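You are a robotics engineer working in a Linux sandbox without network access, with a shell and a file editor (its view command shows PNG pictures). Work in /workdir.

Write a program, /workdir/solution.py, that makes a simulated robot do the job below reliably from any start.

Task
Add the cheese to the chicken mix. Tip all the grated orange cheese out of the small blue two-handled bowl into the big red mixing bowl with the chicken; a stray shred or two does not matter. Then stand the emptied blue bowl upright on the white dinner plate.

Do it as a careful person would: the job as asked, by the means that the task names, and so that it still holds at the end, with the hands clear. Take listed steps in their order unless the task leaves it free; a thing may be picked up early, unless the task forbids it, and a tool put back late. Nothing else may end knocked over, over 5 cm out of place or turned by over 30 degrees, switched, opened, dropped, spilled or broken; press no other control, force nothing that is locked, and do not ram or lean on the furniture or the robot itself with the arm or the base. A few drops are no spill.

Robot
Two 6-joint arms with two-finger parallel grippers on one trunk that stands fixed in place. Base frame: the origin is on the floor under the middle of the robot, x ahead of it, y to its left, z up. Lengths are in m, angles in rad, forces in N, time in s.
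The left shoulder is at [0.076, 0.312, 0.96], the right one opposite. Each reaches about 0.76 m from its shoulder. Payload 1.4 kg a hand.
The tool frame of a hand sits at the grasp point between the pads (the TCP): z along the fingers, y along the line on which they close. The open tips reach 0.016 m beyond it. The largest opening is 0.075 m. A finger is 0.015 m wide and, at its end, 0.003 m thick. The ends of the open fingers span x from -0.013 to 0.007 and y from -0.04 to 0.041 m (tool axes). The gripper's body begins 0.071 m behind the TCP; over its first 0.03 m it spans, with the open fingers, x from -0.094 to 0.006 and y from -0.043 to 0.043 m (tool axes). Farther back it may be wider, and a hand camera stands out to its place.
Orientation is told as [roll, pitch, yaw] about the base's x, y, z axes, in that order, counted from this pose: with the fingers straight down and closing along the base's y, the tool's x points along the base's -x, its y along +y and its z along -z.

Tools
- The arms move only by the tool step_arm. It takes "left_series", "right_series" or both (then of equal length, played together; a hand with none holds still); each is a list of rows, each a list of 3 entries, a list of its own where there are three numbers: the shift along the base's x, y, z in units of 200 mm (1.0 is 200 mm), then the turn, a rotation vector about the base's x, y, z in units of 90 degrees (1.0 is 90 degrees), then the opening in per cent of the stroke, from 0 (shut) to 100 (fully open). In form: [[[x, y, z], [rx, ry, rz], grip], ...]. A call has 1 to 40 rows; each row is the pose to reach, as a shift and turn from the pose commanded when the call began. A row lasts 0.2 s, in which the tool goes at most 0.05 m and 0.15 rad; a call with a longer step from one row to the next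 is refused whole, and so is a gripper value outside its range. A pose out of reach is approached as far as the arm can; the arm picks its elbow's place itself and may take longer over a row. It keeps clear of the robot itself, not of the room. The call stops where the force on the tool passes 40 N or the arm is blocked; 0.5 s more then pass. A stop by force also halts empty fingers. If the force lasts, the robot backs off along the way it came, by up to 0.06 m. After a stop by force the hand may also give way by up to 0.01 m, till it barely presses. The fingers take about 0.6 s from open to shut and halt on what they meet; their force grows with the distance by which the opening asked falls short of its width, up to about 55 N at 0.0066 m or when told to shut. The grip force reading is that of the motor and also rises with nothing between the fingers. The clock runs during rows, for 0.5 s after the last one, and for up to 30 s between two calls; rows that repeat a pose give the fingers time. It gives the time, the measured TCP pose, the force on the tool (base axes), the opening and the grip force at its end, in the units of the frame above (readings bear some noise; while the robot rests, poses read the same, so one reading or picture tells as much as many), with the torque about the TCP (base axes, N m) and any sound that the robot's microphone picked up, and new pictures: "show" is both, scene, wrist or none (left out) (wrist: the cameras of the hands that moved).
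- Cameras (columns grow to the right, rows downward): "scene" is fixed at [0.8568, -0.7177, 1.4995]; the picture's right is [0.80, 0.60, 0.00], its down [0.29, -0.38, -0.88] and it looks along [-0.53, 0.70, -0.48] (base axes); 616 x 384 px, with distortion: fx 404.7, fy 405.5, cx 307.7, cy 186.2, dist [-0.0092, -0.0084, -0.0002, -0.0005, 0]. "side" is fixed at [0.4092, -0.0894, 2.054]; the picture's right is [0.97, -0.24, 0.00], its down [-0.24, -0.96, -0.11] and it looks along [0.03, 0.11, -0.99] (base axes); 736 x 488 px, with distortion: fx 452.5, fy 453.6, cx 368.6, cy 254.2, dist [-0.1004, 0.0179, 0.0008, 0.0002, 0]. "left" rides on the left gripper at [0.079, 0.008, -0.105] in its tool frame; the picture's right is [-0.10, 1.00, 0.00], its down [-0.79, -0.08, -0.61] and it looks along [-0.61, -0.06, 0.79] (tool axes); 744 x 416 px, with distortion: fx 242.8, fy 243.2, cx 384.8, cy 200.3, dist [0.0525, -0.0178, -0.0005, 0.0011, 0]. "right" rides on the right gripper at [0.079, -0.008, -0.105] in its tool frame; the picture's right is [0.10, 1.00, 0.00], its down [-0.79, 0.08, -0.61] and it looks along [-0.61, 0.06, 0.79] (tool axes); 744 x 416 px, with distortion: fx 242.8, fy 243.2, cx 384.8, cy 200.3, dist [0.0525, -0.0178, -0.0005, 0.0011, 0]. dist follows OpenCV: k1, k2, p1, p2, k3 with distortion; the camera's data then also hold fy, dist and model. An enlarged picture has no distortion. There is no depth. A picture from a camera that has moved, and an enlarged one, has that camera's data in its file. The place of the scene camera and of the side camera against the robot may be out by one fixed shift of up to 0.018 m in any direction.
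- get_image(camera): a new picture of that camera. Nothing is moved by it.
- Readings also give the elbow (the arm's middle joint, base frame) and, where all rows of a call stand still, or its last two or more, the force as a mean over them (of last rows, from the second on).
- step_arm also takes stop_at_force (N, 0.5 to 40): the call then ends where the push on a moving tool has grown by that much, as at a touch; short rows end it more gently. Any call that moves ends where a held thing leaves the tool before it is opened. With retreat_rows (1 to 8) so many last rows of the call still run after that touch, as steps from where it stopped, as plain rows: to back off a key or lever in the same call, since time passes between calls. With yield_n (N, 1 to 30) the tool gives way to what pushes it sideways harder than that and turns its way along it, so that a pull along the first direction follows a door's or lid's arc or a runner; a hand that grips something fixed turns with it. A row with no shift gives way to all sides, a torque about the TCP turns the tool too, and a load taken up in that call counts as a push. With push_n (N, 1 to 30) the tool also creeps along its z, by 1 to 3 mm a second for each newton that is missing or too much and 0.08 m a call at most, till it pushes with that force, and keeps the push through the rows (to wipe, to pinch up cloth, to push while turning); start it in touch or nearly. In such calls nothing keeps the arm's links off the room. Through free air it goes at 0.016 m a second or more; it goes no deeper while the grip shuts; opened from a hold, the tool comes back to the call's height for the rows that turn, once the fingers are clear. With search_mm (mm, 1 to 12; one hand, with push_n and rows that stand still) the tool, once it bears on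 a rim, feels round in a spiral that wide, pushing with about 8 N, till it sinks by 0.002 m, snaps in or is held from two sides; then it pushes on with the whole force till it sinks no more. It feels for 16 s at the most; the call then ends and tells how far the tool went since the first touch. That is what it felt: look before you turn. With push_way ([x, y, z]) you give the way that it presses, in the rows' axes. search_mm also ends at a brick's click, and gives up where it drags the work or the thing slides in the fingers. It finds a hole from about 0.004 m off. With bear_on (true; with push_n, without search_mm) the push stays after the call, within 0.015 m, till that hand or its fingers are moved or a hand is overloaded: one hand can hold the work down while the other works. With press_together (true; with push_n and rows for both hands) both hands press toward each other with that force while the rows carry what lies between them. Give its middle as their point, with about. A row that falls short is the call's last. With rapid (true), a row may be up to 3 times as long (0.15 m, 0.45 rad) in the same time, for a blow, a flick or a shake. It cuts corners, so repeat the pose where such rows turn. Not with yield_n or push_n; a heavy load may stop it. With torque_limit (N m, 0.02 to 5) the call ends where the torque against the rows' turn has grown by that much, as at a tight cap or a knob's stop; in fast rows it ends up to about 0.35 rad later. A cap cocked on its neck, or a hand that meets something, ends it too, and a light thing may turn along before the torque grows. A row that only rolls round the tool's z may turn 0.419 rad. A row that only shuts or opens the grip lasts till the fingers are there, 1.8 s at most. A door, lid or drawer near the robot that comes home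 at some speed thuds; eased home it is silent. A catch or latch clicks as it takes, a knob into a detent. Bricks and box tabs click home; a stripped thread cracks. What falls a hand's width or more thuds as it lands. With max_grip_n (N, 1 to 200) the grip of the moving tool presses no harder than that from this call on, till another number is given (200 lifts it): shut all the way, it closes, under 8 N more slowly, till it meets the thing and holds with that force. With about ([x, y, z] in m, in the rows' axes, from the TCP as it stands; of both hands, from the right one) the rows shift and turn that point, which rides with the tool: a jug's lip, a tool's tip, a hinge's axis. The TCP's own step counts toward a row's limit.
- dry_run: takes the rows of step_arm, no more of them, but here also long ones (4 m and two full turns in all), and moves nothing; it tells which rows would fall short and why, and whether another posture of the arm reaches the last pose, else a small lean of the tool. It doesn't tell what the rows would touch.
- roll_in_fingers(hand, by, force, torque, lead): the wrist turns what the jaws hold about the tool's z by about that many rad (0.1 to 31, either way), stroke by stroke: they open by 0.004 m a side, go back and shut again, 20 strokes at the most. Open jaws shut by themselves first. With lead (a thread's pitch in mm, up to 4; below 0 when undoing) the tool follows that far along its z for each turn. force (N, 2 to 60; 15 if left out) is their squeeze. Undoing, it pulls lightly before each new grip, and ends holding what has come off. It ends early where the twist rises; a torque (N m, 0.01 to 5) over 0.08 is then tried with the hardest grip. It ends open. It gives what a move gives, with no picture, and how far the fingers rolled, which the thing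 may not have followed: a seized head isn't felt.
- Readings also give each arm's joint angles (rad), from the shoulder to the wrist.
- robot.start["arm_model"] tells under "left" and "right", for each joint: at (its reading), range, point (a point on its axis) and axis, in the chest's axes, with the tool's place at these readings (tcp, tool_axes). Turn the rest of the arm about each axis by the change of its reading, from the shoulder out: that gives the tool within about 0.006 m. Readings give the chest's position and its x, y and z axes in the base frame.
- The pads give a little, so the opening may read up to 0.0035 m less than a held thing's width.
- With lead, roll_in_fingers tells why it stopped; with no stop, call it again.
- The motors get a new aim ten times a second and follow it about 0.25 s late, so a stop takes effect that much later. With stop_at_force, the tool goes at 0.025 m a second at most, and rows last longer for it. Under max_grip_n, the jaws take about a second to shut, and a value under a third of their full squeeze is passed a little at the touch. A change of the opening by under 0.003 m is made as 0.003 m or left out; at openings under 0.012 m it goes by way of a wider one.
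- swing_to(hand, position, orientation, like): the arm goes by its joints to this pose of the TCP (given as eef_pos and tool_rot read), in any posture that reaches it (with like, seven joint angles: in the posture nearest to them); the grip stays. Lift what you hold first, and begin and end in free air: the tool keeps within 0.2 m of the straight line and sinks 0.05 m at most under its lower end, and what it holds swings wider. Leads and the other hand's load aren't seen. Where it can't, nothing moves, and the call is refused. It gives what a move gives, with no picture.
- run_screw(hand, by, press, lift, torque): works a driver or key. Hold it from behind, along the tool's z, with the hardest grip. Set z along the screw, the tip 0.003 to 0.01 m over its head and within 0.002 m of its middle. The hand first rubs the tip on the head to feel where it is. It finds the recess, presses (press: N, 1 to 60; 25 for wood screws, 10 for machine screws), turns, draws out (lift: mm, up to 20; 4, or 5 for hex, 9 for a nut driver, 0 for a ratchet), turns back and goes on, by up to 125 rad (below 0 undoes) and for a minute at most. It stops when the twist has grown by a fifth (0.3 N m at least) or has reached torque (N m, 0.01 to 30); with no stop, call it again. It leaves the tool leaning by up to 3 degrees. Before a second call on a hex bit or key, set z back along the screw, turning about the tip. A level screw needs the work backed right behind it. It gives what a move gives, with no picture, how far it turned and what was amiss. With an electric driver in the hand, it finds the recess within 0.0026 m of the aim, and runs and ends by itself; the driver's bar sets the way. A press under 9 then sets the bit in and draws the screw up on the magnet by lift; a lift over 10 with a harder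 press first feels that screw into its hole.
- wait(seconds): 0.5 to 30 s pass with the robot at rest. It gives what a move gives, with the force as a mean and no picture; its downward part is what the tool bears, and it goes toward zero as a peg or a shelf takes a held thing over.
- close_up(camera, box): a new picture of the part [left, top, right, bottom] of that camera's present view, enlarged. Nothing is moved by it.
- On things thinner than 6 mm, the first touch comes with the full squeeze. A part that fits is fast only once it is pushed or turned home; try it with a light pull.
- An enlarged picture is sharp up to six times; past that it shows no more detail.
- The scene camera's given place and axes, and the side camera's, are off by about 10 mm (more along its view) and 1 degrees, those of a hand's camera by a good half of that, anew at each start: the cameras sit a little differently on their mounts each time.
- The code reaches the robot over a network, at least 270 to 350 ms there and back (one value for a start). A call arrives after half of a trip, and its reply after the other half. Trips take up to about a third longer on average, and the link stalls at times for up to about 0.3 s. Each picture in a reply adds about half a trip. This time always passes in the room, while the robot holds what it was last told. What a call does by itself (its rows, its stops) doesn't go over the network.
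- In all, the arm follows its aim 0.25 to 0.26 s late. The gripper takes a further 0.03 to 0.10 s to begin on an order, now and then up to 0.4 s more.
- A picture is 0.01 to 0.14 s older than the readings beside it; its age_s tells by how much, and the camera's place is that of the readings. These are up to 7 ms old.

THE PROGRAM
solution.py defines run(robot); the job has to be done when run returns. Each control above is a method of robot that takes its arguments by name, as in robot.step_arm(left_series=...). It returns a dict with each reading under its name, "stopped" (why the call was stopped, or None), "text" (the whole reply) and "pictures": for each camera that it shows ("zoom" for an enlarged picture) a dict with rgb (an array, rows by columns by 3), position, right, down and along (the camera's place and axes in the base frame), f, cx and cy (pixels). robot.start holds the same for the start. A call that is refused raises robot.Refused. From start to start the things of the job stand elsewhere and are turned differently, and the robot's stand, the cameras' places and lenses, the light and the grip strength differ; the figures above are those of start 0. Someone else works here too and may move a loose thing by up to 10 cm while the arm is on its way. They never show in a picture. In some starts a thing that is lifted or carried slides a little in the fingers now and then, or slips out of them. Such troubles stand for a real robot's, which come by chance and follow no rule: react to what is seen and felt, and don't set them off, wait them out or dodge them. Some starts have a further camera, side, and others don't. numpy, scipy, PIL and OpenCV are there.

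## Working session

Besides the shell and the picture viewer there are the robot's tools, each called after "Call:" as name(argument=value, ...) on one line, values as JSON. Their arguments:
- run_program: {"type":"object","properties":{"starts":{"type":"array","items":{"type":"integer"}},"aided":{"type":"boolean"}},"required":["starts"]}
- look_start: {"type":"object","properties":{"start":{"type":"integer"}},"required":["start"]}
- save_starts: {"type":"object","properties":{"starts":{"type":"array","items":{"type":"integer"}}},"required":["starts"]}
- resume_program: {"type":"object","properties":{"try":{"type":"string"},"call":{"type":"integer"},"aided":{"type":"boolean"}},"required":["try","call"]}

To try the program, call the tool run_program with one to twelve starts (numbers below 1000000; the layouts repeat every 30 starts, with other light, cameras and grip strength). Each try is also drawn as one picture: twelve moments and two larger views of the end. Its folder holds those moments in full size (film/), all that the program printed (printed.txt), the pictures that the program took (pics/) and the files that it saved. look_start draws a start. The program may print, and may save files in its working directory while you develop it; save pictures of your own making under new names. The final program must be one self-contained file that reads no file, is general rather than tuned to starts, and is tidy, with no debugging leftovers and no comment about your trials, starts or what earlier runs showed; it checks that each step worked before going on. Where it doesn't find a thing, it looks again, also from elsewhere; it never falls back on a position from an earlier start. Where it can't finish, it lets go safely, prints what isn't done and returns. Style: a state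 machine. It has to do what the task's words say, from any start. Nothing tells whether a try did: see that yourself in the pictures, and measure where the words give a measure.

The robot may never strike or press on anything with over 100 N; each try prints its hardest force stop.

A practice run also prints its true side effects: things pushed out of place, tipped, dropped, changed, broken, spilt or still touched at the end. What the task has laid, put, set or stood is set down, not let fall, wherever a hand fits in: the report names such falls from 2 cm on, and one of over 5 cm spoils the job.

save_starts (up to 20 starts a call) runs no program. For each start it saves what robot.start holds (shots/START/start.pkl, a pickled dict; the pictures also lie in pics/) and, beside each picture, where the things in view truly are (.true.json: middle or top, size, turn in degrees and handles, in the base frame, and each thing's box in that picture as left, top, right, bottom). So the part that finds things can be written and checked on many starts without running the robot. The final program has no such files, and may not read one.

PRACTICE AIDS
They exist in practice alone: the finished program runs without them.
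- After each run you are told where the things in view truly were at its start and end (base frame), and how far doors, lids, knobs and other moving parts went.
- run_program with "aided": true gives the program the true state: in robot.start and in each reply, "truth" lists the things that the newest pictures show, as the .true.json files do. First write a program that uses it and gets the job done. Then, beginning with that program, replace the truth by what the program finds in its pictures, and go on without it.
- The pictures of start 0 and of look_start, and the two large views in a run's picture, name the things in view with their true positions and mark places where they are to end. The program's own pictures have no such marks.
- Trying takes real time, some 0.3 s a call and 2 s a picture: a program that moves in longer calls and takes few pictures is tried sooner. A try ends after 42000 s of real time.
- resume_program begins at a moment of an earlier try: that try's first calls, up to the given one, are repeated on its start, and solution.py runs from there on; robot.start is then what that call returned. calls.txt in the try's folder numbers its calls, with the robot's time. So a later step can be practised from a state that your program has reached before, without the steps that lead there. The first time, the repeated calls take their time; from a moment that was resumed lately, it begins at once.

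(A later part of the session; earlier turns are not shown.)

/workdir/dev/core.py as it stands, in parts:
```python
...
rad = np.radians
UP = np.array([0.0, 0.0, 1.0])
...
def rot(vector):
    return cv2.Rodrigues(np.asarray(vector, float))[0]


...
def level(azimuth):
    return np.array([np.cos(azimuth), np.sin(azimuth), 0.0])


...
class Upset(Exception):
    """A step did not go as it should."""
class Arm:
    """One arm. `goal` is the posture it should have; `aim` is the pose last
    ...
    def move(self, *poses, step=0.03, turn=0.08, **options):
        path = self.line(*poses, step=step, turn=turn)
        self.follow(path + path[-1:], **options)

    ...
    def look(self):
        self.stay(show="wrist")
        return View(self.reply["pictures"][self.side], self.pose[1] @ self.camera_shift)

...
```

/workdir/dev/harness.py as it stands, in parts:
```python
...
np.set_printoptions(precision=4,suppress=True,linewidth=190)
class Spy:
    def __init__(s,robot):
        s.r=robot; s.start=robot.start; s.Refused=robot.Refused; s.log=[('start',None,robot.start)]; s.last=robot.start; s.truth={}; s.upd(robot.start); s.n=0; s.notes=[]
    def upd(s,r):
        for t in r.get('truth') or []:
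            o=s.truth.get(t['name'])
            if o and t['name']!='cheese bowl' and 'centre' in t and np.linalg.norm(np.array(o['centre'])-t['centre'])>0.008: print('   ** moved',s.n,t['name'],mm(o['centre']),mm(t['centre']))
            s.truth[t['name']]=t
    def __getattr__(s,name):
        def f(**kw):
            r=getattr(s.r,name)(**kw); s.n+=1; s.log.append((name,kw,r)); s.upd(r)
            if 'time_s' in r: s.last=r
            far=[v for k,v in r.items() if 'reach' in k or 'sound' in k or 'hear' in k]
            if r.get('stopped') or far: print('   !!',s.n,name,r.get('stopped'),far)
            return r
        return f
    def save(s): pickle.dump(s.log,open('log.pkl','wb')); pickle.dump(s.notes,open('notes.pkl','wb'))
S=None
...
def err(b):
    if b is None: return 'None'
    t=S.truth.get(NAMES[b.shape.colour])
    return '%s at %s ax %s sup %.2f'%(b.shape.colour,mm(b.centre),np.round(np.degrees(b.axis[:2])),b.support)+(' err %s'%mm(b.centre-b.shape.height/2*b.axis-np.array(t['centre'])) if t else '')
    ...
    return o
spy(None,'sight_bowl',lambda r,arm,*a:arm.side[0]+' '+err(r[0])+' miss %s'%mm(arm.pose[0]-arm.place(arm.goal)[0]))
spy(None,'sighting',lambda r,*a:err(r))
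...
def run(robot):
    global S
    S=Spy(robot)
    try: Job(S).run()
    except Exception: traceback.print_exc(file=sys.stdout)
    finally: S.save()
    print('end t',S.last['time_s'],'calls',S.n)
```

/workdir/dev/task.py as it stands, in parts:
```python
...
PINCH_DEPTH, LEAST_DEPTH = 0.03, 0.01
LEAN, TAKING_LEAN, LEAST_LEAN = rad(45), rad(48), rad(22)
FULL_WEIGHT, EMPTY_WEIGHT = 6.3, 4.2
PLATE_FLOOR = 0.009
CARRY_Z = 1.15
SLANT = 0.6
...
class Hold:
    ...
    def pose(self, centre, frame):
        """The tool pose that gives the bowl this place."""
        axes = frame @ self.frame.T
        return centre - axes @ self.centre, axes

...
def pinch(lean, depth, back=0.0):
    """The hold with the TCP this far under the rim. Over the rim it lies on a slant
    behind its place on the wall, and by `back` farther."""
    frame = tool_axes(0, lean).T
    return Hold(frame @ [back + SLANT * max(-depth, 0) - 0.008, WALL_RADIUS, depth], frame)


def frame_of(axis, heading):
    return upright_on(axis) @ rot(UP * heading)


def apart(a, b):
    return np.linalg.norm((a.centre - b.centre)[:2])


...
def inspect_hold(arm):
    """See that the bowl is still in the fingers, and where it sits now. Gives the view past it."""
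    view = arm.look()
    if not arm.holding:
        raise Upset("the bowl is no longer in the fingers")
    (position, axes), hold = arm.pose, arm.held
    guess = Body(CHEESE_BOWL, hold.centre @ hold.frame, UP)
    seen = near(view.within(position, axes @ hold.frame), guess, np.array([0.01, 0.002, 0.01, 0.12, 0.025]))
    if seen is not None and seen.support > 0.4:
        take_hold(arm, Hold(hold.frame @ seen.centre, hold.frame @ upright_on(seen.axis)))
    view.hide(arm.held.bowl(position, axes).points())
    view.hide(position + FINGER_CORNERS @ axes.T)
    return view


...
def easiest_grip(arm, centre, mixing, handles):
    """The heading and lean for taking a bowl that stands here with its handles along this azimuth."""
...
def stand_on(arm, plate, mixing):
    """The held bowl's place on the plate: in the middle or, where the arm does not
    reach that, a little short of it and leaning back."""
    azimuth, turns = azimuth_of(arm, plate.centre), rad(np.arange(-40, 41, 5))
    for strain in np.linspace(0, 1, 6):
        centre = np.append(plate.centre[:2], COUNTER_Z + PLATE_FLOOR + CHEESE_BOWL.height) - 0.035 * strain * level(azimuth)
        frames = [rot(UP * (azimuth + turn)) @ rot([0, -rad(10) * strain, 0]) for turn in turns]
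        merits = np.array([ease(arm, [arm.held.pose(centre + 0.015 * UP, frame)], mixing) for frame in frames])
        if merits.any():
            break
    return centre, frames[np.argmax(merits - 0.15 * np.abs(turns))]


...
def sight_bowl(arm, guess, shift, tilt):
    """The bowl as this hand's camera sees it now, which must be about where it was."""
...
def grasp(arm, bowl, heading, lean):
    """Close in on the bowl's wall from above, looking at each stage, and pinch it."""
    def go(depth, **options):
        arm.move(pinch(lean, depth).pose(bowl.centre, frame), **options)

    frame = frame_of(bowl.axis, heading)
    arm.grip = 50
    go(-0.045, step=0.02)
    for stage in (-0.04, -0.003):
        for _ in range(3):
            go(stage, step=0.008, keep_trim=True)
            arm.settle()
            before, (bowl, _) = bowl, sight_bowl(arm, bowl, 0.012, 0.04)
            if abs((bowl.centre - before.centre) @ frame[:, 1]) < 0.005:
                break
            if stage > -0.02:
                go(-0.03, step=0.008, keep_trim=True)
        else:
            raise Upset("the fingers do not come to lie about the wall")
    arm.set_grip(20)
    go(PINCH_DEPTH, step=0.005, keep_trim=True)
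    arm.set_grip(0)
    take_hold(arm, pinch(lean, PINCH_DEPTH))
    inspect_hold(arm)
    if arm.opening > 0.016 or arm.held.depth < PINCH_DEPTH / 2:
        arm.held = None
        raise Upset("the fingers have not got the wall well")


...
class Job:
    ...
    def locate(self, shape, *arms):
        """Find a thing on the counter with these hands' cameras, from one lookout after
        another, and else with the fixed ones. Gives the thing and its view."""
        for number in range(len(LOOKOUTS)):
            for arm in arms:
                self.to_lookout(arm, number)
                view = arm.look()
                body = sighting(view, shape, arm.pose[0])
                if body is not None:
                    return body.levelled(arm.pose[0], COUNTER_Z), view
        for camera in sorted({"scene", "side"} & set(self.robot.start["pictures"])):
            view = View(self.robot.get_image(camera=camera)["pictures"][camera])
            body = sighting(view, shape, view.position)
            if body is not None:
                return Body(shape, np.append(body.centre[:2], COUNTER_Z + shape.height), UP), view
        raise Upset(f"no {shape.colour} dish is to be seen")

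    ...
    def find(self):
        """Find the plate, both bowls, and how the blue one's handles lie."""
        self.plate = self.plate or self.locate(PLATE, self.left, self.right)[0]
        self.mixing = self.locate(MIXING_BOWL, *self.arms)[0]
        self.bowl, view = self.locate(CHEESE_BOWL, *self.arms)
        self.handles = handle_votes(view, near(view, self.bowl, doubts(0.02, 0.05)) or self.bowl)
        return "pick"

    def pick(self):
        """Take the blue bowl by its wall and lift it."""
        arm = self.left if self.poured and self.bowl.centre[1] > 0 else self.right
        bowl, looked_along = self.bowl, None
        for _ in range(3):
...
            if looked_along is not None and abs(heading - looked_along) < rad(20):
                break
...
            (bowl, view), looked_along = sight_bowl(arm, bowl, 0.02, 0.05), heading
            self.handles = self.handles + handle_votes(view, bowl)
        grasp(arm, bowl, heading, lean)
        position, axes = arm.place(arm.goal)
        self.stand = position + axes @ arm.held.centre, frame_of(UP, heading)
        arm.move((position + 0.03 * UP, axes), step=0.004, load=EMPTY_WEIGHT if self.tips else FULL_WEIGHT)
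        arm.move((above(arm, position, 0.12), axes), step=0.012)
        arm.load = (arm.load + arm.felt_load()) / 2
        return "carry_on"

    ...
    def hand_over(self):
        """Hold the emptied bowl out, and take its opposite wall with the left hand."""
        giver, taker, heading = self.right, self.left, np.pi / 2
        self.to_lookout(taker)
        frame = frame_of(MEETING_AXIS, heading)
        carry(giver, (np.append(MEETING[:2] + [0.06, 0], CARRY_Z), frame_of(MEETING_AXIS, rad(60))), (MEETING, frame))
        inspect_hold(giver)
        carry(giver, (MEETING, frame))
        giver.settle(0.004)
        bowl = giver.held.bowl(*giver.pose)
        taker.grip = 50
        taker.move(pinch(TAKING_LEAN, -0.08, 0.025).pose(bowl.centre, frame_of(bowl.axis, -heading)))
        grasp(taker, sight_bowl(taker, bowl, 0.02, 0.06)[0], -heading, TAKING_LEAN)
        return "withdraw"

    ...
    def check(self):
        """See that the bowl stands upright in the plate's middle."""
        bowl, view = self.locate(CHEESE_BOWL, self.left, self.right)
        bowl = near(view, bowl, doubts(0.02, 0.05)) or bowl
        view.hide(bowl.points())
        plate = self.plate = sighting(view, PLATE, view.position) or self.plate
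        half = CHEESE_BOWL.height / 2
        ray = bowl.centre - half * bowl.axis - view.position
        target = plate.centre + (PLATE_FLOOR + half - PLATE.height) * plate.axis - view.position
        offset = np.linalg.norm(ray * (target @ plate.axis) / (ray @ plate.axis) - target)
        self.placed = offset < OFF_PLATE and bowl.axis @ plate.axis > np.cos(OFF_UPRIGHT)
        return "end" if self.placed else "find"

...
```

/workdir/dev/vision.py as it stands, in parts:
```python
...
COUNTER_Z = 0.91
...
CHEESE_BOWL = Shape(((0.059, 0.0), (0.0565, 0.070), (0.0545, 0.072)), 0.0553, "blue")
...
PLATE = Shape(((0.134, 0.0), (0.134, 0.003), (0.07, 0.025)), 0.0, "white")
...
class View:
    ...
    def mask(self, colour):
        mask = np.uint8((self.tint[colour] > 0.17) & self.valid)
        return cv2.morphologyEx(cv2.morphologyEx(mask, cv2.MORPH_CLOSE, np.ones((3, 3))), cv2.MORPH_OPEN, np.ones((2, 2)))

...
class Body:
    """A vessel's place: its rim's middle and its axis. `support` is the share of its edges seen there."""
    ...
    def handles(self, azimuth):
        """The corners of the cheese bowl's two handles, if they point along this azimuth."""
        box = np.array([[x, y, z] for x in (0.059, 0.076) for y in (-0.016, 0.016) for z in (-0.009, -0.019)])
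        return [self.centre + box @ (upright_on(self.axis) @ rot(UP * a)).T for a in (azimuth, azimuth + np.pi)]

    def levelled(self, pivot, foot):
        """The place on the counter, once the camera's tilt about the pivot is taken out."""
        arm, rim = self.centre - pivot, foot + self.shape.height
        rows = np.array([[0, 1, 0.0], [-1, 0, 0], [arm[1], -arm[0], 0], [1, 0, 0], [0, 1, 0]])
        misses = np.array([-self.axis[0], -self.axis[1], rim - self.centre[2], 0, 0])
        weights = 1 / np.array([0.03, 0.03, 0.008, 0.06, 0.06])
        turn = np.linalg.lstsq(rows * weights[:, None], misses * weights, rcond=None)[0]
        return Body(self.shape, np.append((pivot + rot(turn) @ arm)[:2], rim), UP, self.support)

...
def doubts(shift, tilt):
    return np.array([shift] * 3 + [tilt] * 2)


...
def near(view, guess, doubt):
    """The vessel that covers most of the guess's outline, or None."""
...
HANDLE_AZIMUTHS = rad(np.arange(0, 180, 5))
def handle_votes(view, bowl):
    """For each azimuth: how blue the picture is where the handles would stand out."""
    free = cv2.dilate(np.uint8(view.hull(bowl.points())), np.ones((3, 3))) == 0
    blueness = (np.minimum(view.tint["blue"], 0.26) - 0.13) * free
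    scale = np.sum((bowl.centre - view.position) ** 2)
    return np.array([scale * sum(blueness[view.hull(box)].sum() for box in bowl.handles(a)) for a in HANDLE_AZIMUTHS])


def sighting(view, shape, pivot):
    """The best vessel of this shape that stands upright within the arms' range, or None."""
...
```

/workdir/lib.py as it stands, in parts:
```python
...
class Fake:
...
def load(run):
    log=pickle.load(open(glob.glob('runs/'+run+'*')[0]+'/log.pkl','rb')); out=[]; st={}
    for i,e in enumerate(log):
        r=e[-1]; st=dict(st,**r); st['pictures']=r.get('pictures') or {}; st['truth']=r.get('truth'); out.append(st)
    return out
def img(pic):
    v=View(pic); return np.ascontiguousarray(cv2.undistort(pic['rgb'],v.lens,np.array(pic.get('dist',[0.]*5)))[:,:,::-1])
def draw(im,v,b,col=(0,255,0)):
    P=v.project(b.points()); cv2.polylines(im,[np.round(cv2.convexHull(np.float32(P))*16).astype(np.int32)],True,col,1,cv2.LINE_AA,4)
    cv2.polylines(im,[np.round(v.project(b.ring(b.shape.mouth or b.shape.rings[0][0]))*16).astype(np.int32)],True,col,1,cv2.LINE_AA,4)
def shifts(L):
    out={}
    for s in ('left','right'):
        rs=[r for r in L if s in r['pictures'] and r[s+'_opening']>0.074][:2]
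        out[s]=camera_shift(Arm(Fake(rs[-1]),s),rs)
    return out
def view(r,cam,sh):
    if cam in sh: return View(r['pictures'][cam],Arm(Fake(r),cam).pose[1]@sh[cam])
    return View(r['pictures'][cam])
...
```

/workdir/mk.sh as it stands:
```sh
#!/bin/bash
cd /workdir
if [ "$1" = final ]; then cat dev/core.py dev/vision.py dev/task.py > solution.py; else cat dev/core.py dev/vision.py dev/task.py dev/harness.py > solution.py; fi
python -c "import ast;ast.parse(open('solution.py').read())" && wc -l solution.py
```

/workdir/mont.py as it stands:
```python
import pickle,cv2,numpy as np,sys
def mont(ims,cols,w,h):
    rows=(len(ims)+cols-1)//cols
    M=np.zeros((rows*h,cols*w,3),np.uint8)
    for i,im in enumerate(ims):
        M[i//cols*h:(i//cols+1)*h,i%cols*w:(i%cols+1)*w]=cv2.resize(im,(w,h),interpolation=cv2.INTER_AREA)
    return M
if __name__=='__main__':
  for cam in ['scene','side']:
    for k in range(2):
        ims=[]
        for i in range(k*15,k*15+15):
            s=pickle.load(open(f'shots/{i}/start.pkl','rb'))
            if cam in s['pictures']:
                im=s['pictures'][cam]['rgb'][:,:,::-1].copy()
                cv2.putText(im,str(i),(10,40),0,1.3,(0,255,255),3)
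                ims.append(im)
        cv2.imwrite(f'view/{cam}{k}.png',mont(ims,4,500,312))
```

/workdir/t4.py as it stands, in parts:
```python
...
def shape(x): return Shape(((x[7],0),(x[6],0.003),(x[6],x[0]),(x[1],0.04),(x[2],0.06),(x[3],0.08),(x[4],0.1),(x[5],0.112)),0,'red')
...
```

Call:
run_program(starts=[1,8,22,29], aided=true)

```text
start 1: the program ran to its end; ended at 96 s after 49 calls; force stops 0; side effects: none; picture: runs/018_start1/film.png
truly, at the start (base frame, m): cheese bowl middle [0.502, -0.35, 0.946], turned 67.0 degrees; mixing bowl middle [0.62, -0.08, 0.966], turned -90.0 degrees; dinner plate middle [0.552, 0.291, 0.922], turned 83.0 degrees; top worktop unit drawer middle [0.658, 0.32, 0.78], slid to 0.0 (shut 0.0, open 0.475); right pan cupboard door middle [0.459, -0.553, 0.511], turned to 0.0 degrees (shut 0.0, open 108.0); second worktop unit drawer middle [0.658, 0.32, 0.636], slid to 0.0 (shut 0.0, open 0.475)
truly, at the end (base frame, m): cheese bowl middle [0.502, -0.35, 0.946], turned 67.0 degrees; mixing bowl middle [0.62, -0.08, 0.966], turned -90.0 degrees; dinner plate middle [0.552, 0.291, 0.922], turned 83.0 degrees
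truly, parts that move: top worktop unit drawer slides from 0 (shut) to 475 (open) mm: 0 at the start, 0 to 0 on the way, 0 at the end; right pan cupboard door turns from 0 (shut) to 108 (open) degrees: 0 at the start, 0 to 0 on the way, 0 at the end; second worktop unit drawer slides from 0 (shut) to 475 (open) mm: 0 at the start, 0 to 0 on the way, 0 at the end
 15 locate red at [ 616  -62 1022] ax [0. 0.] sup 0.88 err [-4 18  0]
   16 sighting blue at [ 502 -338  942] ax [3. 0.] sup 0.82 err [ -2  12 -40]
   16 locate blue at [ 522 -339  982] ax [0. 0.] sup 0.82 err [20 11  0]
== 16 pick t 32
   16 easiest_grip (array([-5., 45.]), 'az -5', 'handles 150', 157.0)
pick: the bowl is not where it was
== 18 recover t 35
   18 let_go r W 0.3 miss [-1  0  5]
== 21 find t 42
   22 sighting red at [601 -64 986] ax [6. 1.] sup 0.87 err [-24  15 -36]
   22 locate red at [ 616  -61 1022] ax [0. 0.] sup 0.87 err [-4 19  0]
   23 sighting blue at [ 503 -338  942] ax [3. 0.] sup 0.84 err [ -1  12 -40]
   23 locate blue at [ 522 -338  982] ax [0. 0.] sup 0.84 err [20 12  0]
== 23 pick t 45
   23 easiest_grip (array([-5., 45.]), 'az -5', 'handles 150', 157.0)
pick: the bowl is not where it was
== 25 recover t 49
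   25 let_go r W 0.2 miss [-2  2  4]
== 28 find t 56
   29 sighting red at [602 -65 986] ax [6. 1.] sup 0.87 err [-23  14 -36]
   29 locate red at [ 618  -62 1022] ax [0. 0.] sup 0.87 err [-2 18  0]
   30 sighting blue at [ 503 -338  942] ax [ 3. -0.] sup 0.84 err [ -1  12 -40]
   30 locate blue at [ 523 -339  982] ax [0. 0.] sup 0.84 err [21 11  0]
== 30 pick t 58
   30 easiest_grip (array([-10.,  45.]), 'az -5', 'handles 145', 157.0)
pick: the bowl is not where it was
== 32 recover t 62
   32 let_go r W 0.1 miss [-2  5  5]
== 35 find t 69
   36 sighting red at [600 -64 987] ax [6. 0.] sup 0.87 err [-25  16 -35]
   36 locate red at [ 616  -61 1022] ax [0. 0.] sup 0.87 err [-4 19  0]
   37 sighting blue at [ 502 -337  943] ax [3. 0.] sup 0.85 err [ -2  13 -39]
   37 locate blue at [ 521 -337  982] ax [0. 0.] sup 0.85 err [19 13  0]
== 37 pick t 72
   37 easiest_grip (array([-5., 45.]), 'az -5', 'handles 150', 157.0)
pick: the bowl is not where it was
== 39 recover t 76
   39 let_go r W 0.3 miss [0 4 6]
== 42 find t 83
   43 sighting red at [601 -65 986] ax [6. 1.] sup 0.88 err [-24  15 -35]
   43 locate red at [ 616  -62 1022] ax [0. 0.] sup 0.88 err [-4 18  0]
   44 sighting blue at [ 503 -338  942] ax [3. 0.] sup 0.83 err [ -1  12 -40]
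   44 locate blue at [ 523 -338  982] ax [0. 0.] sup 0.83 err [21 12  0]
== 44 pick t 85
   44 easiest_grip (array([-5., 45.]), 'az -5', 'handles 150', 157.0)
pick: the bowl is not where it was
== 46 recover t 89
   46 let_go r W -0.0 miss [0 1 3]
== 49 give_up t 96
Not done: the blue bowl was not seen empty.
Not done: the blue bowl was not seen standing on the plate.
end t 96.3 calls 49

start 8: the program ran to its end; ended at 175 s after 74 calls; force stops 0; side effects: none; picture: runs/018_start8/film.png
truly, at the start (base frame, m): cheese bowl middle [0.609, -0.36, 0.946], turned -71.0 degrees; mixing bowl middle [0.72, -0.03, 0.966], turned -90.0 degrees; dinner plate middle [0.67, 0.27, 0.922], turned -90.0 degrees; top worktop unit drawer middle [0.758, 0.37, 0.78], slid to 0.0 (shut 0.0, open 0.475); second worktop unit drawer middle [0.758, 0.37, 0.636], slid to 0.0 (shut 0.0, open 0.475); right pan cupboard door middle [0.559, -0.503, 0.511], turned to 0.0 degrees (shut 0.0, open 108.0)
truly, at the end (base frame, m): cheese bowl middle [0.666, 0.265, 0.952], turned 67.0 degrees; mixing bowl middle [0.72, -0.03, 0.966], turned -90.0 degrees; dinner plate middle [0.67, 0.27, 0.922], turned -90.0 degrees
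truly, parts that move: top worktop unit drawer slides from 0 (shut) to 475 (open) mm: 0 at the start, 0 to 0 on the way, 0 at the end; second worktop unit drawer slides from 0 (shut) to 475 (open) mm: 0 at the start, 0 to 0 on the way, 0 at the end; right pan cupboard door turns from 0 (shut) to 108 (open) degrees: 0 at the start, 0 to 0 on the way, 0 at the end
]
   26 mixing_bowl_moved (np.False_, 'red at [ 724  -41 1022] ax [0. 0.] sup 0.00 err [  4 -11   0]')
   28 inspect_hold r c [-6 56 24] depth 24 lean 46 side 1 open 7.2 W 4.5/6.3 err [-1  4 11] tilt 1
   29 sighting red at [ 720  -48 1016] ax [ 2. -1.] sup 0.88 err [ -1 -17  -6]
   29 mixing_bowl_moved (np.False_, 'red at [ 723  -45 1022] ax [0. 0.] sup 0.00 err [  3 -15   0]')
   29 steepest_tilt 138 short [np.float64(0.065), np.float64(0.025), np.float64(0.01)]
   30 tilt_of 137
   30 tilt_of 137
   30 steepest_tilt 138 short [np.float64(0.065), np.float64(0.025), np.float64(0.01)]
== 32 inspect t 76
   33 inspect_hold r c [-2 56 23] depth 23 lean 47 side 4 open 5.4 W 4.5/4.2 err [-1  0  9] tilt 16
   37 cheese_in 0.0
== 38 carry_on t 90
   39 inspect_hold r c [-2 57 25] depth 25 lean 35 side 2 open 4.7 W 4.6/4.2 err [-8  1  7] tilt 78
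== 39 hand_over t 91
   41 inspect_hold r c [-1 57 22] depth 22 lean 34 side 1 open 4.7 W 3.5/4.2 err [-5  4  9] tilt 24
   44 sight_bowl l blue at [ 277   -9 1106] ax [-23.   2.] sup 0.71 err [ 2 -6 -6] miss [ 0  3 -2]
   48 sight_bowl l blue at [ 280   -4 1109] ax [-23.   2.] sup 0.68 err [ 5 -2 -3] miss [-2  0  1]
   50 sight_bowl l blue at [ 281   -4 1110] ax [-23.   2.] sup 0.62 err [ 5 -1 -2] miss [1 1 1]
   54 inspect_hold l c [-7 53 29] depth 29 lean 48 side 1 open 9.7 W -0.1/0.0 err [ 5 -2 -1] tilt 25
== 54 withdraw t 124
   54 aim_at white at [673 259 935] ax [0. 0.] sup 0.95 err [  3 -11   1] stand [673 259 991] [ 1.   -0.07  0.  ]
   58 let_go r W 0.3 miss [-1 -2  0]
== 61 carry_on t 140
   62 inspect_hold l c [-7 54 29] depth 29 lean 47 side 2 open 9.7 W 3.7/4.2 err [ 6 -1  0] tilt 24
== 62 seek_plate t 141
   64 inspect_hold l c [ 1 55 26] depth 26 lean 37 side 3 open 7.6 W 4.0/4.2 err [ 8  3 -2] tilt 11
   64 sighting white at [671 267 929] ax [ 1. -0.] sup 0.94 err [ 1 -3 -6]
   64 aim_at white at [674 265 935] ax [0. 0.] sup 0.94 err [ 4 -5  1] stand [667 266 991] [ 0.84 -0.55  0.03]
== 64 place t 150
   66 inspect_hold l c [ 0 55 26] depth 26 lean 37 side 2 open 7.6 W 3.8/4.2 err [ 8 -1 -2] tilt 3
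   66 aim_at white at [676 267 934] ax [-1.  1.] sup 0.90 err [ 6 -4  0] stand [669 267 991] [ 0.84 -0.55  0.03]
   70 let_go l W -0.4 miss [ 1 -1  1]
== 72 check t 170
   74 sighting blue at [696 251 971] ax [1. 1.] sup 0.85 err [ 29 -15 -17]
   74 locate blue at [700 252 982] ax [0. 0.] sup 0.85 err [ 34 -13  -6]
   74 sighting white at [672 260 932] ax [0. 0.] sup 0.96 err [  2 -10  -3]
end t 174.7 calls 74

start 22: the program ran to its end; ended at 174 s after 76 calls; force stops 0; side effects: none; picture: runs/018_start22/film.png
truly, at the start (base frame, m): cheese bowl middle [0.499, -0.438, 0.946], turned -23.0 degrees; mixing bowl middle [0.585, -0.065, 0.966], turned 0.0 degrees; dinner plate middle [0.505, 0.254, 0.922], turned -5.0 degrees; top worktop unit drawer middle [0.608, 0.32, 0.78], slid to 0.0 (shut 0.0, open 0.475); right pan cupboard door middle [0.409, -0.553, 0.511], turned to 0.0 degrees (shut 0.0, open 108.0); second worktop unit drawer middle [0.608, 0.32, 0.636], slid to 0.0 (shut 0.0, open 0.475); wooden spoon middle [0.687, -0.395, 0.922], turned -89.0 degrees; spoon rest middle [0.687, -0.385, 0.917], turned -89.0 degrees; ramekin middle [0.73, -0.625, 0.939], turned -90.0 degrees
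truly, at the end (base frame, m): cheese bowl middle [0.513, 0.245, 0.952], turned 104.0 degrees; mixing bowl middle [0.585, -0.065, 0.966], turned 0.0 degrees; dinner plate middle [0.505, 0.254, 0.922], turned -5.0 degrees
truly, parts that move: top worktop unit drawer slides from 0 (shut) to 475 (open) mm: 0 at the start, 0 to 0 on the way, 0 at the end; right pan cupboard door turns from 0 (shut) to 108 (open) degrees: 0 at the start, 0 to 0 on the way, 0 at the end; second worktop unit drawer slides from 0 (shut) to 475 (open) mm: 0 at the start, 0 to 0 on the way, 0 at the end
err [15  2 24]
   28 mixing_bowl_moved (np.False_, 'red at [ 595  -64 1022] ax [0. 0.] sup 0.00 err [10  1  0]')
   30 inspect_hold r c [-5 55 23] depth 23 lean 51 side 3 open 9.2 W 5.6/7.5 err [ 3  5 14] tilt 1
   31 sighting red at [ 599  -61 1046] ax [-1.  1.] sup 0.88 err [14  3 24]
   31 mixing_bowl_moved (np.False_, 'red at [ 595  -61 1022] ax [0. 0.] sup 0.00 err [10  4  0]')
   31 steepest_tilt 138 short [np.float64(0.0), np.float64(0.0), np.float64(0.0)]
   32 tilt_of 138
   32 tilt_of 138
   32 steepest_tilt 138 short [np.float64(0.0), np.float64(0.0), np.float64(0.0)]
== 34 inspect t 79
   35 inspect_hold r c [-5 55 24] depth 24 lean 48 side 1 open 8.5 W 4.6/4.2 err [ 2  3 17] tilt 9
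   39 cheese_in 4.0876200987740346e-05
== 40 carry_on t 92
   41 inspect_hold r c [-3 54 22] depth 22 lean 50 side 1 open 8.5 W 4.7/4.2 err [-5  5 13] tilt 76
== 41 hand_over t 94
   43 inspect_hold r c [-5 56 23] depth 23 lean 49 side 1 open 8.5 W 3.6/4.2 err [-6  9 10] tilt 24
   46 sight_bowl l blue at [ 272  -14 1120] ax [-22.   5.] sup 0.70 err [-5 -9  9] miss [ 0  2 -3]
   50 sight_bowl l blue at [ 274  -12 1119] ax [-22.   4.] sup 0.64 err [-3 -7  8] miss [-1  0  0]
   52 sight_bowl l blue at [ 272   -8 1120] ax [-22.   3.] sup 0.64 err [-5 -2  8] miss [-1  1  1]
   56 inspect_hold l c [-5 54 27] depth 27 lean 50 side 1 open 9.9 W -0.1/0.0 err [-4 -3 10] tilt 24
== 56 withdraw t 126
   56 aim_at white at [507 260 935] ax [0. 0.] sup 0.97 err [2 6 1] stand [507 260 991] [ 1.   -0.09  0.  ]
   60 let_go r W 0.6 miss [ 0 -3 -3]
== 63 carry_on t 142
   64 inspect_hold l c [-5 55 26] depth 26 lean 48 side 2 open 9.9 W 3.8/4.2 err [-3 -4 12] tilt 23
== 64 seek_plate t 143
   66 inspect_hold l c [-7 54 27] depth 27 lean 48 side 3 open 9.5 W 3.7/4.2 err [2 3 4] tilt 3
   66 sighting white at [516 252 951] ax [-3.  2.] sup 0.94 err [11 -2 16]
   66 aim_at white at [507 260 935] ax [0. 0.] sup 0.94 err [2 6 1] stand [507 260 991] [ 1.   -0.09  0.  ]
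== 66 place t 152
   68 inspect_hold l c [-6 53 26] depth 26 lean 49 side 2 open 9.5 W 4.1/4.2 err [ 1 -1  5] tilt 4
   68 aim_at white at [511 244 939] ax [-2.  2.] sup 0.86 err [  6 -10   5] stand [511 244 991] [ 0.99 -0.12  0.  ]
   72 let_go l W -1.2 miss [ 4 -2  8]
== 74 check t 170
   76 sighting blue at [534 242 993] ax [-1.  3.] sup 0.82 err [22 -5  5]
   76 locate blue at [530 250 982] ax [0. 0.] sup 0.82 err [17  5 -6]
   76 sighting white at [514 254 948] ax [-1.  2.] sup 0.97 err [ 9  0 14]
end t 173.9 calls 76

start 29: the program ran to its end; ended at 175 s after 73 calls; force stops 0; side effects: none; picture: runs/018_start29/film.png
truly, at the start (base frame, m): cheese bowl middle [0.463, -0.492, 0.946], turned -172.0 degrees; mixing bowl middle [0.608, -0.164, 0.966], turned -91.0 degrees; dinner plate middle [0.507, 0.159, 0.922], turned 95.0 degrees; top worktop unit drawer middle [0.608, 0.22, 0.78], slid to 0.0 (shut 0.0, open 0.475); second worktop unit drawer middle [0.608, 0.22, 0.636], slid to 0.0 (shut 0.0, open 0.475); right pan cupboard door middle [0.409, -0.653, 0.511], turned to 0.0 degrees (shut 0.0, open 108.0); wooden spoon middle [0.687, -0.495, 0.922], turned -89.0 degrees; spoon rest middle [0.687, -0.485, 0.917], turned -89.0 degrees
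truly, at the end (base frame, m): cheese bowl middle [0.512, 0.157, 0.952], turned 34.0 degrees; mixing bowl middle [0.608, -0.164, 0.966], turned -91.0 degrees; dinner plate middle [0.507, 0.159, 0.922], turned 95.0 degrees
truly, parts that move: top worktop unit drawer slides from 0 (shut) to 475 (open) mm: 0 at the start, 0 to 0 on the way, 0 at the end; second worktop unit drawer slides from 0 (shut) to 475 (open) mm: 0 at the start, 0 to 0 on the way, 0 at the end; right pan cupboard door turns from 0 (shut) to 108 (open) degrees: 0 at the start, 0 to 0 on the way, 0 at the end
. -2.] sup 0.85 err [ -9 -10  -5]
   25 mixing_bowl_moved (np.False_, 'red at [ 602 -171 1022] ax [0. 0.] sup 0.00 err [-6 -7  0]')
   27 inspect_hold r c [-8 51 29] depth 29 lean 41 side 4 open 7.8 W 5.9/6.6 err [-1  0  8] tilt 2
   28 sighting red at [ 599 -176 1018] ax [ 0. -3.] sup 0.82 err [-9 -9 -4]
   28 mixing_bowl_moved (np.False_, 'red at [ 600 -175 1022] ax [0. 0.] sup 0.00 err [ -8 -11   0]')
   28 steepest_tilt 132 short [np.float64(0.0), np.float64(0.0), np.float64(0.0)]
   29 tilt_of 132
   29 tilt_of 132
   29 steepest_tilt 134 short [np.float64(0.0), np.float64(0.0), np.float64(0.0)]
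== 31 inspect t 77
   32 inspect_hold r c [-6 49 35] depth 35 lean 37 side 4 open 5.5 W 4.5/4.2 err [-6 -5 10] tilt 13
   36 cheese_in 0.0
== 37 carry_on t 91
   38 inspect_hold r c [-2 52 28] depth 28 lean 33 side 0 open 5.5 W 4.7/4.2 err [-4 -2 10] tilt 73
== 38 hand_over t 92
   40 inspect_hold r c [ 1 54 25] depth 25 lean 30 side -0 open 4.8 W 3.3/4.2 err [2 4 7] tilt 24
   43 sight_bowl l blue at [ 275  -14 1124] ax [-24.   4.] sup 0.67 err [  5 -12  10] miss [ 0  2 -4]
   47 sight_bowl l blue at [ 274   -8 1125] ax [-24.   4.] sup 0.69 err [ 5 -6 11] miss [0 0 0]
   49 sight_bowl l blue at [ 273   -8 1126] ax [-24.   3.] sup 0.65 err [ 4 -6 11] miss [0 0 1]
   53 inspect_hold l c [-7 54 29] depth 29 lean 49 side 1 open 9.9 W -0.3/0.0 err [ 3 -5 12] tilt 24
== 53 withdraw t 125
   53 aim_at white at [502 156 935] ax [0. 0.] sup 0.94 err [-5 -3  1] stand [502 156 991] [ 0.95 -0.31  0.  ]
   57 let_go r W -0.0 miss [ 2 -4  0]
== 60 carry_on t 142
   61 inspect_hold l c [-6 55 29] depth 29 lean 47 side 3 open 9.7 W 3.7/4.2 err [ 5 -6 14] tilt 22
== 61 seek_plate t 143
   63 inspect_hold l c [-6 53 30] depth 30 lean 46 side 2 open 9.7 W 3.8/4.2 err [6 3 6] tilt 1
   63 sighting white at [509 159 941] ax [-1. -1.] sup 0.93 err [2 0 7]
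   63 aim_at white at [506 158 935] ax [0. 0.] sup 0.93 err [-1 -1  1] stand [506 158 991] [ 0.95 -0.3   0.  ]
== 63 place t 151
   65 inspect_hold l c [-6 53 29] depth 29 lean 48 side 3 open 9.7 W 3.8/4.2 err [6 1 6] tilt 1
   65 aim_at white at [514 158 941] ax [-1.  0.] sup 0.83 err [ 7 -1  7] stand [514 158 991] [ 0.95 -0.3   0.  ]
   69 let_go l W -0.9 miss [ 3 -1  7]
== 71 check t 170
   73 sighting blue at [525 146 983] ax [-0. -1.] sup 0.82 err [ 14 -10  -5]
   73 locate blue at [523 144 982] ax [0. 0.] sup 0.82 err [ 11 -13  -6]
   73 sighting white at [506 159 941] ax [-1. -1.] sup 0.95 err [0 0 6]
end t 174.2 calls 73
```

```bash
cd /workdir; head -14 runs/018_start1/printed.txt; cat > t11.py <<'E'
from lib import *
exec(open('dev/task.py').read())
L=load('018_start1'); sh=shifts(L); print(sh); ims=[]
for i in (16,18):
    r=L[i]; a=Arm(Fake(r),'right'); v=view(r,'right',sh); im=img(r['pictures']['right'])
    g=Body(CHEESE_BOWL,np.array([0.522,-0.339,0.982]),UP); draw(im,v,g,(0,0,255))
    b=near(v,g,doubts(0.02,0.05)); print(i,b and (b.centre,b.axis,b.support), a.pose[0])
    if b: draw(im,v,b)
    s=sighting(v,CHEESE_BOWL,a.pose[0]); print('  s',s and (s.centre,s.axis,s.support))
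    ims+=[im,cv2.cvtColor(v.mask('blue')*255,cv2.COLOR_GRAY2BGR)]
cv2.imwrite('view/a.png',mont(ims,2,744,416))
E
python t11.py
```

```text
== 0 prepare t 0
   3 camera_shift [ 3 -2  5]
   6 camera_shift [-1  4 -3]
== 6 find t 13
   7 sighting white at [554 289 937] ax [0. 1.] sup 0.95 err [ 2 -2  2]
   7 locate white at [554 292 935] ax [0. 0.] sup 0.95 err [2 1 1]
   8 sighting red at [601 -65 985] ax [6. 0.] sup 0.88 err [-24  14 -36]
   8 locate red at [ 617  -62 1022] ax [0. 0.] sup 0.88 err [-3 18  0]
   9 sighting blue at [ 502 -338  942] ax [3. 0.] sup 0.84 err [ -2  12 -40]
   9 locate blue at [ 523 -338  982] ax [0. 0.] sup 0.84 err [21 12  0]
== 9 pick t 18
   9 easiest_grip (array([-5., 45.]), 'az -5', 'handles 150', 157.0)
pick: the bowl is not where it was
== 11 recover t 22
{'left': array([-0.0007,  0.0037, -0.0029]), 'right': array([ 0.0034, -0.0021,  0.005 ])}
16 None [ 0.3029 -0.3289  1.1688]
  s (array([ 0.5023, -0.3384,  0.9423]), array([0.0526, 0.0007, 0.9986]), 0.8236263112643087)
18 None [ 0.4448 -0.3888  1.0875]
  s (array([ 0.513 , -0.3349,  0.9533]), array([0.0226, 0.0364, 0.9991]), 0.6311589587434048)
```

View /workdir/view/a.png

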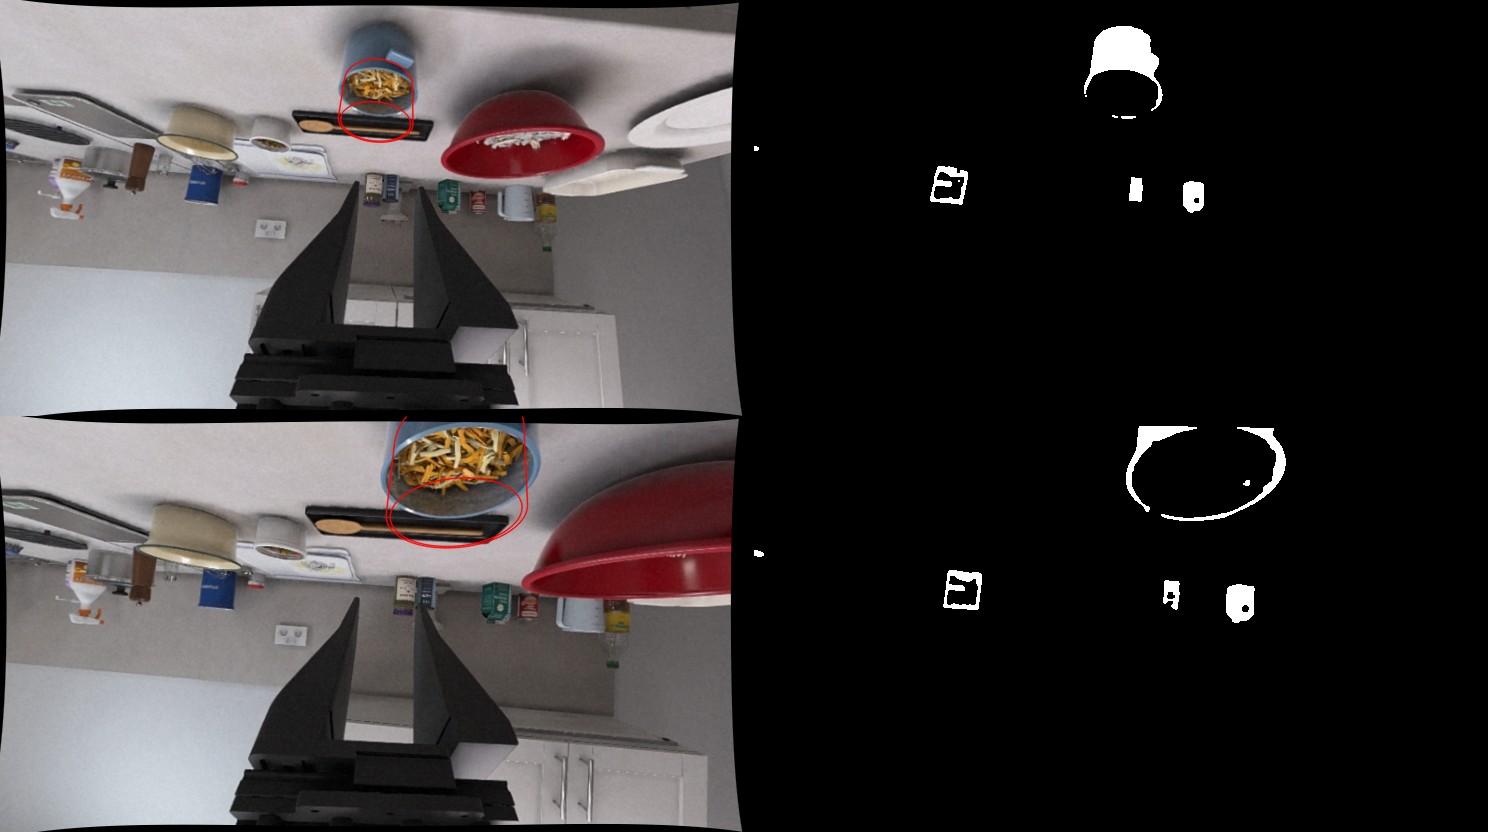

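```bash
cd /workdir; python - <<'E'
p='dev/vision.py'; s=open(p).read()
s=s.replace('''    def levelled(self, pivot, foot):
        """The place on the counter, once the camera's tilt about the pivot is taken out."""
        arm, rim = self.centre - pivot, foot + self.shape.height
''','''    def levelled(self, pivot):
        """The place on the counter, once the hand's error of tilt about the pivot is taken
        out. The axis stays as seen: it tells that hand which way is up."""
        arm, rim = self.centre - pivot, COUNTER_Z + self.shape.height
''')
s=s.replace("np.append((pivot + rot(turn) @ arm)[:2], rim), UP, self.support)","np.append((pivot + rot(turn) @ arm)[:2], rim), self.axis, self.support)")
open(p,'w').write(s)
p='dev/task.py'; s=open(p).read()
s=s.replace(", COUNTER_Z)",")")
s=s.replace('''        another, and else with the fixed ones. Gives the thing and its view."""''','''        another, and else with the fixed ones. Gives its place, the thing as seen, and the view."""''')
s=s.replace('''                body = sighting(view, shape, arm.pose[0])
                if body is not None:
                    return body.levelled(arm.pose[0]), view
''','''                seen = sighting(view, shape, arm.pose[0])
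                if seen is not None:
                    return seen.levelled(arm.pose[0]), seen, view
''')
s=s.replace('''            body = sighting(view, shape, view.position)
            if body is not None:
                return Body(shape, np.append(body.centre[:2], COUNTER_Z + shape.height), UP), view
''','''            seen = sighting(view, shape, view.position)
            if seen is not None:
                return Body(shape, np.append(seen.centre[:2], COUNTER_Z + shape.height), UP), seen, view
''')
s=s.replace('''        self.bowl, view = self.locate(CHEESE_BOWL, *self.arms)
        self.handles = handle_votes(view, near(view, self.bowl, doubts(0.02, 0.05)) or self.bowl)
        return "pick"

    def pick(self):
        """Take the blue bowl by its wall and lift it."""
        arm = self.left if self.poured and self.bowl.centre[1] > 0 else self.right
        bowl, looked_along = self.bowl, None
        for _ in range(3):
            heading, lean = easiest_grip(arm, bowl.centre, self.mixing, HANDLE_AZIMUTHS[self.handles.argmax()])
            if looked_along is not None and abs(heading - looked_along) < rad(20):
                break
            arm.move(pinch(lean, -0.1, 0.02).pose(bowl.centre, frame_of(UP, heading)))
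            (bowl, view), looked_along = sight_bowl(arm, bowl, 0.02, 0.05), heading
            self.handles = self.handles + handle_votes(view, bowl)
        grasp(arm, bowl, heading, lean)
''','''        self.bowl, seen, view = self.locate(CHEESE_BOWL, *self.arms)
        self.handles = handle_votes(view, seen)
        return "pick"

    def pick(self):
        """Look at the blue bowl from nearby, take it by its wall and lift it."""
        arm = self.left if self.poured and self.bowl.centre[1] > 0 else self.right
        looked_along = None
        for _ in range(4):
            heading, lean = easiest_grip(arm, self.bowl.centre, self.mixing, HANDLE_AZIMUTHS[self.handles.argmax()])
            if looked_along is not None and abs(heading - looked_along) < rad(20):
                break
            arm.move(pinch(LOOKING_LEAN, -0.08, 0.07).pose(self.bowl.centre, frame_of(UP, heading)))
            view = arm.look()
            seen = sighting(view, CHEESE_BOWL, arm.pose[0])
            if seen is None:
                return "find"
            before, self.bowl = self.bowl, seen.levelled(arm.pose[0])
            moved = apart(before, self.bowl) > 0.04
            self.handles = handle_votes(view, seen) + (0 if moved else self.handles)
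            looked_along = None if moved else heading
        grasp(arm, seen, heading, lean)
''')
s=s.replace("LEAN, TAKING_LEAN, LEAST_LEAN = rad(45), rad(48), rad(22)","LEAN, LOOKING_LEAN, TAKING_LEAN, LEAST_LEAN = rad([45, 35, 48, 22])")
s=s.replace('''    view = arm.look()
    seen = near(view, guess, doubts(shift, tilt))
    if seen is None or seen.support < 0.35 or np.linalg.norm(seen.centre - guess.centre) > 3 * shift:
        raise Upset("the bowl is not where it was")
    return seen, view
''','''    seen = near(arm.look(), guess, doubts(shift, tilt))
    if seen is None or seen.support < 0.35 or np.linalg.norm(seen.centre - guess.centre) > 3 * shift:
        raise Upset("the bowl is not where it was")
    return seen
''')
s=s.replace("before, (bowl, _) = bowl, sight_bowl","before, bowl = bowl, sight_bowl").replace("0.02, 0.06)[0], -heading","0.02, 0.06), -heading")
s=s.replace('''        bowl, view = self.locate(CHEESE_BOWL, self.left, self.right)
        bowl = near(view, bowl, doubts(0.02, 0.05)) or bowl
''','''        _, bowl, view = self.locate(CHEESE_BOWL, self.left, self.right)
''')
s=s.replace('''    for strain in np.linspace(0, 1, 6):
        centre = np.append(plate.centre[:2], COUNTER_Z + PLATE_FLOOR + CHEESE_BOWL.height) - 0.035 * strain * level(azimuth)
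        frames = [rot(UP * (azimuth + turn)) @ rot([0, -rad(10) * strain, 0]) for turn in turns]
''','''    for strain in np.linspace(0, 1, 6):
        centre = plate.centre + RIM_OVER_PLATE * plate.axis - 0.035 * strain * level(azimuth)
        frames = [frame_of(plate.axis, azimuth + turn) @ rot([0, -rad(10) * strain, 0]) for turn in turns]
''')
s=s.replace("PLATE_FLOOR = 0.009\n","RIM_OVER_PLATE = 0.056\n")
s=s.replace("(PLATE_FLOOR + half - PLATE.height)","(RIM_OVER_PLATE - half)")
s=s.replace("self.stand = position + axes @ arm.held.centre, frame_of(UP, heading)","self.stand = position + axes @ arm.held.centre, axes @ arm.held.frame")
open(p,'w').write(s)
p='dev/harness.py'; s=open(p).read()
s=s.replace("arm.side[0]+' '+err(r[0])","arm.side[0]+' '+err(r)")
open(p,'w').write(s)
E
grep -n "levelled\|PLATE_FLOOR" dev/task.py; ./mk.sh
```

```text
327:                    return seen.levelled(arm.pose[0]), seen, view
340:        seen = seen.levelled(self.left.pose[0])
390:            before, self.bowl = self.bowl, seen.levelled(arm.pose[0])
497:                self.aim_at(seen.levelled(arm.pose[0]))
1145 solution.py
```

View /workdir/runs/018_start22/film.png

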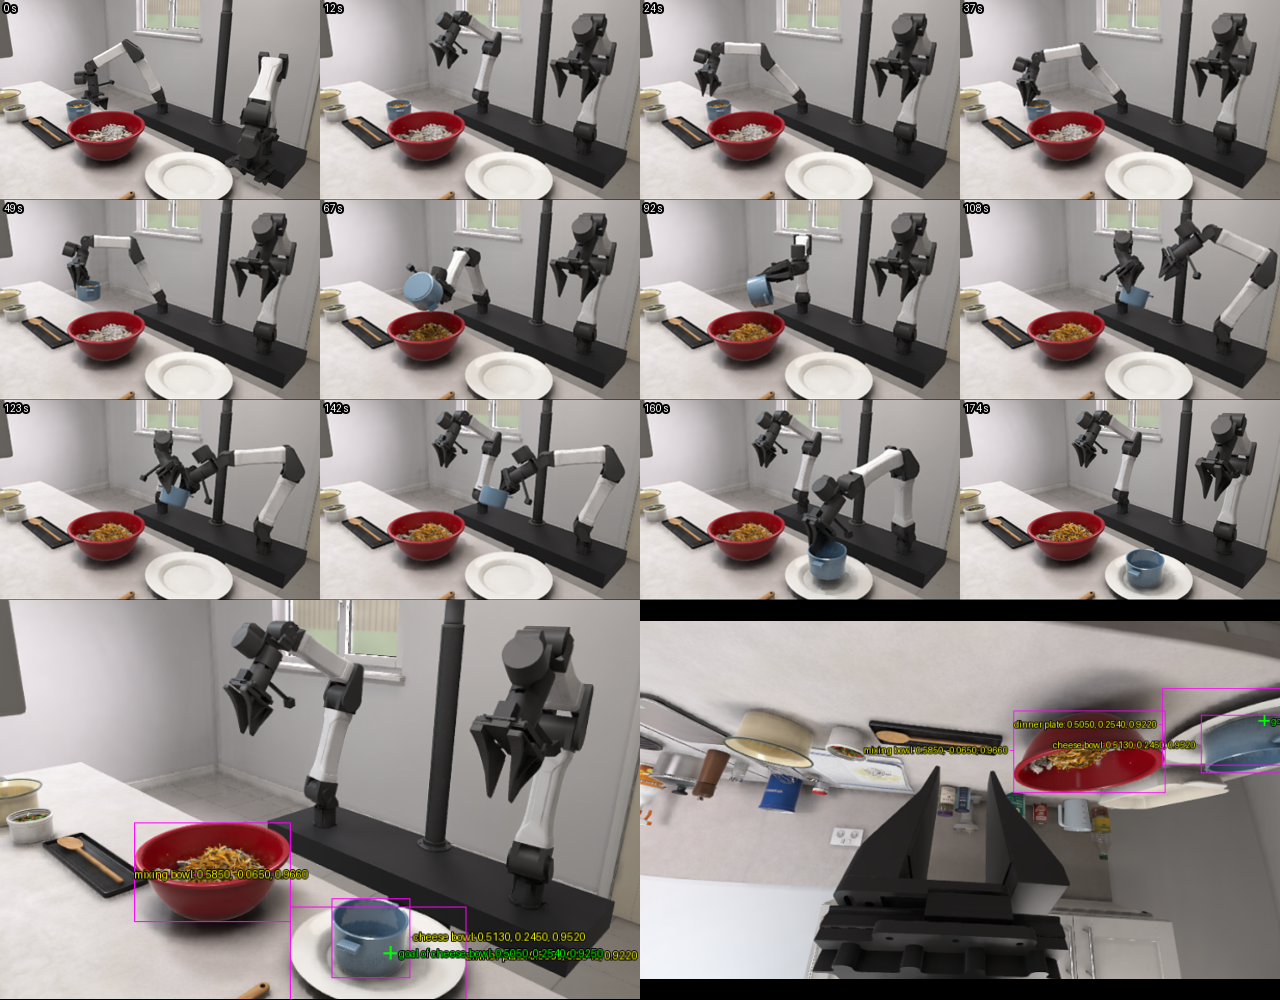

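```bash
cd /workdir; python - <<'E'
p='dev/harness.py'; s=open(p).read()
s=s.replace("class Spy:","""import builtins
_lines=[]
def print(*a,**k):
    t=' '.join(str(x) for x in a); _lines.append(t)
    if not t.startswith(('  ','==')) or t.startswith(('   !!','   **')): builtins.print(t[:160])
class Spy:""",1)
s=s.replace("def save(s): ","def save(s): open('detail.txt','w').write('\\n'.join(_lines)+'\\n'); ")
s=s.replace("print('end t',S.last['time_s'],'calls',S.n)","print('states',' '.join(n for _,n in S.notes if n!='carry_on'))")
open(p,'w').write(s)
E
./mk.sh
```

```text
1150 solution.py
```

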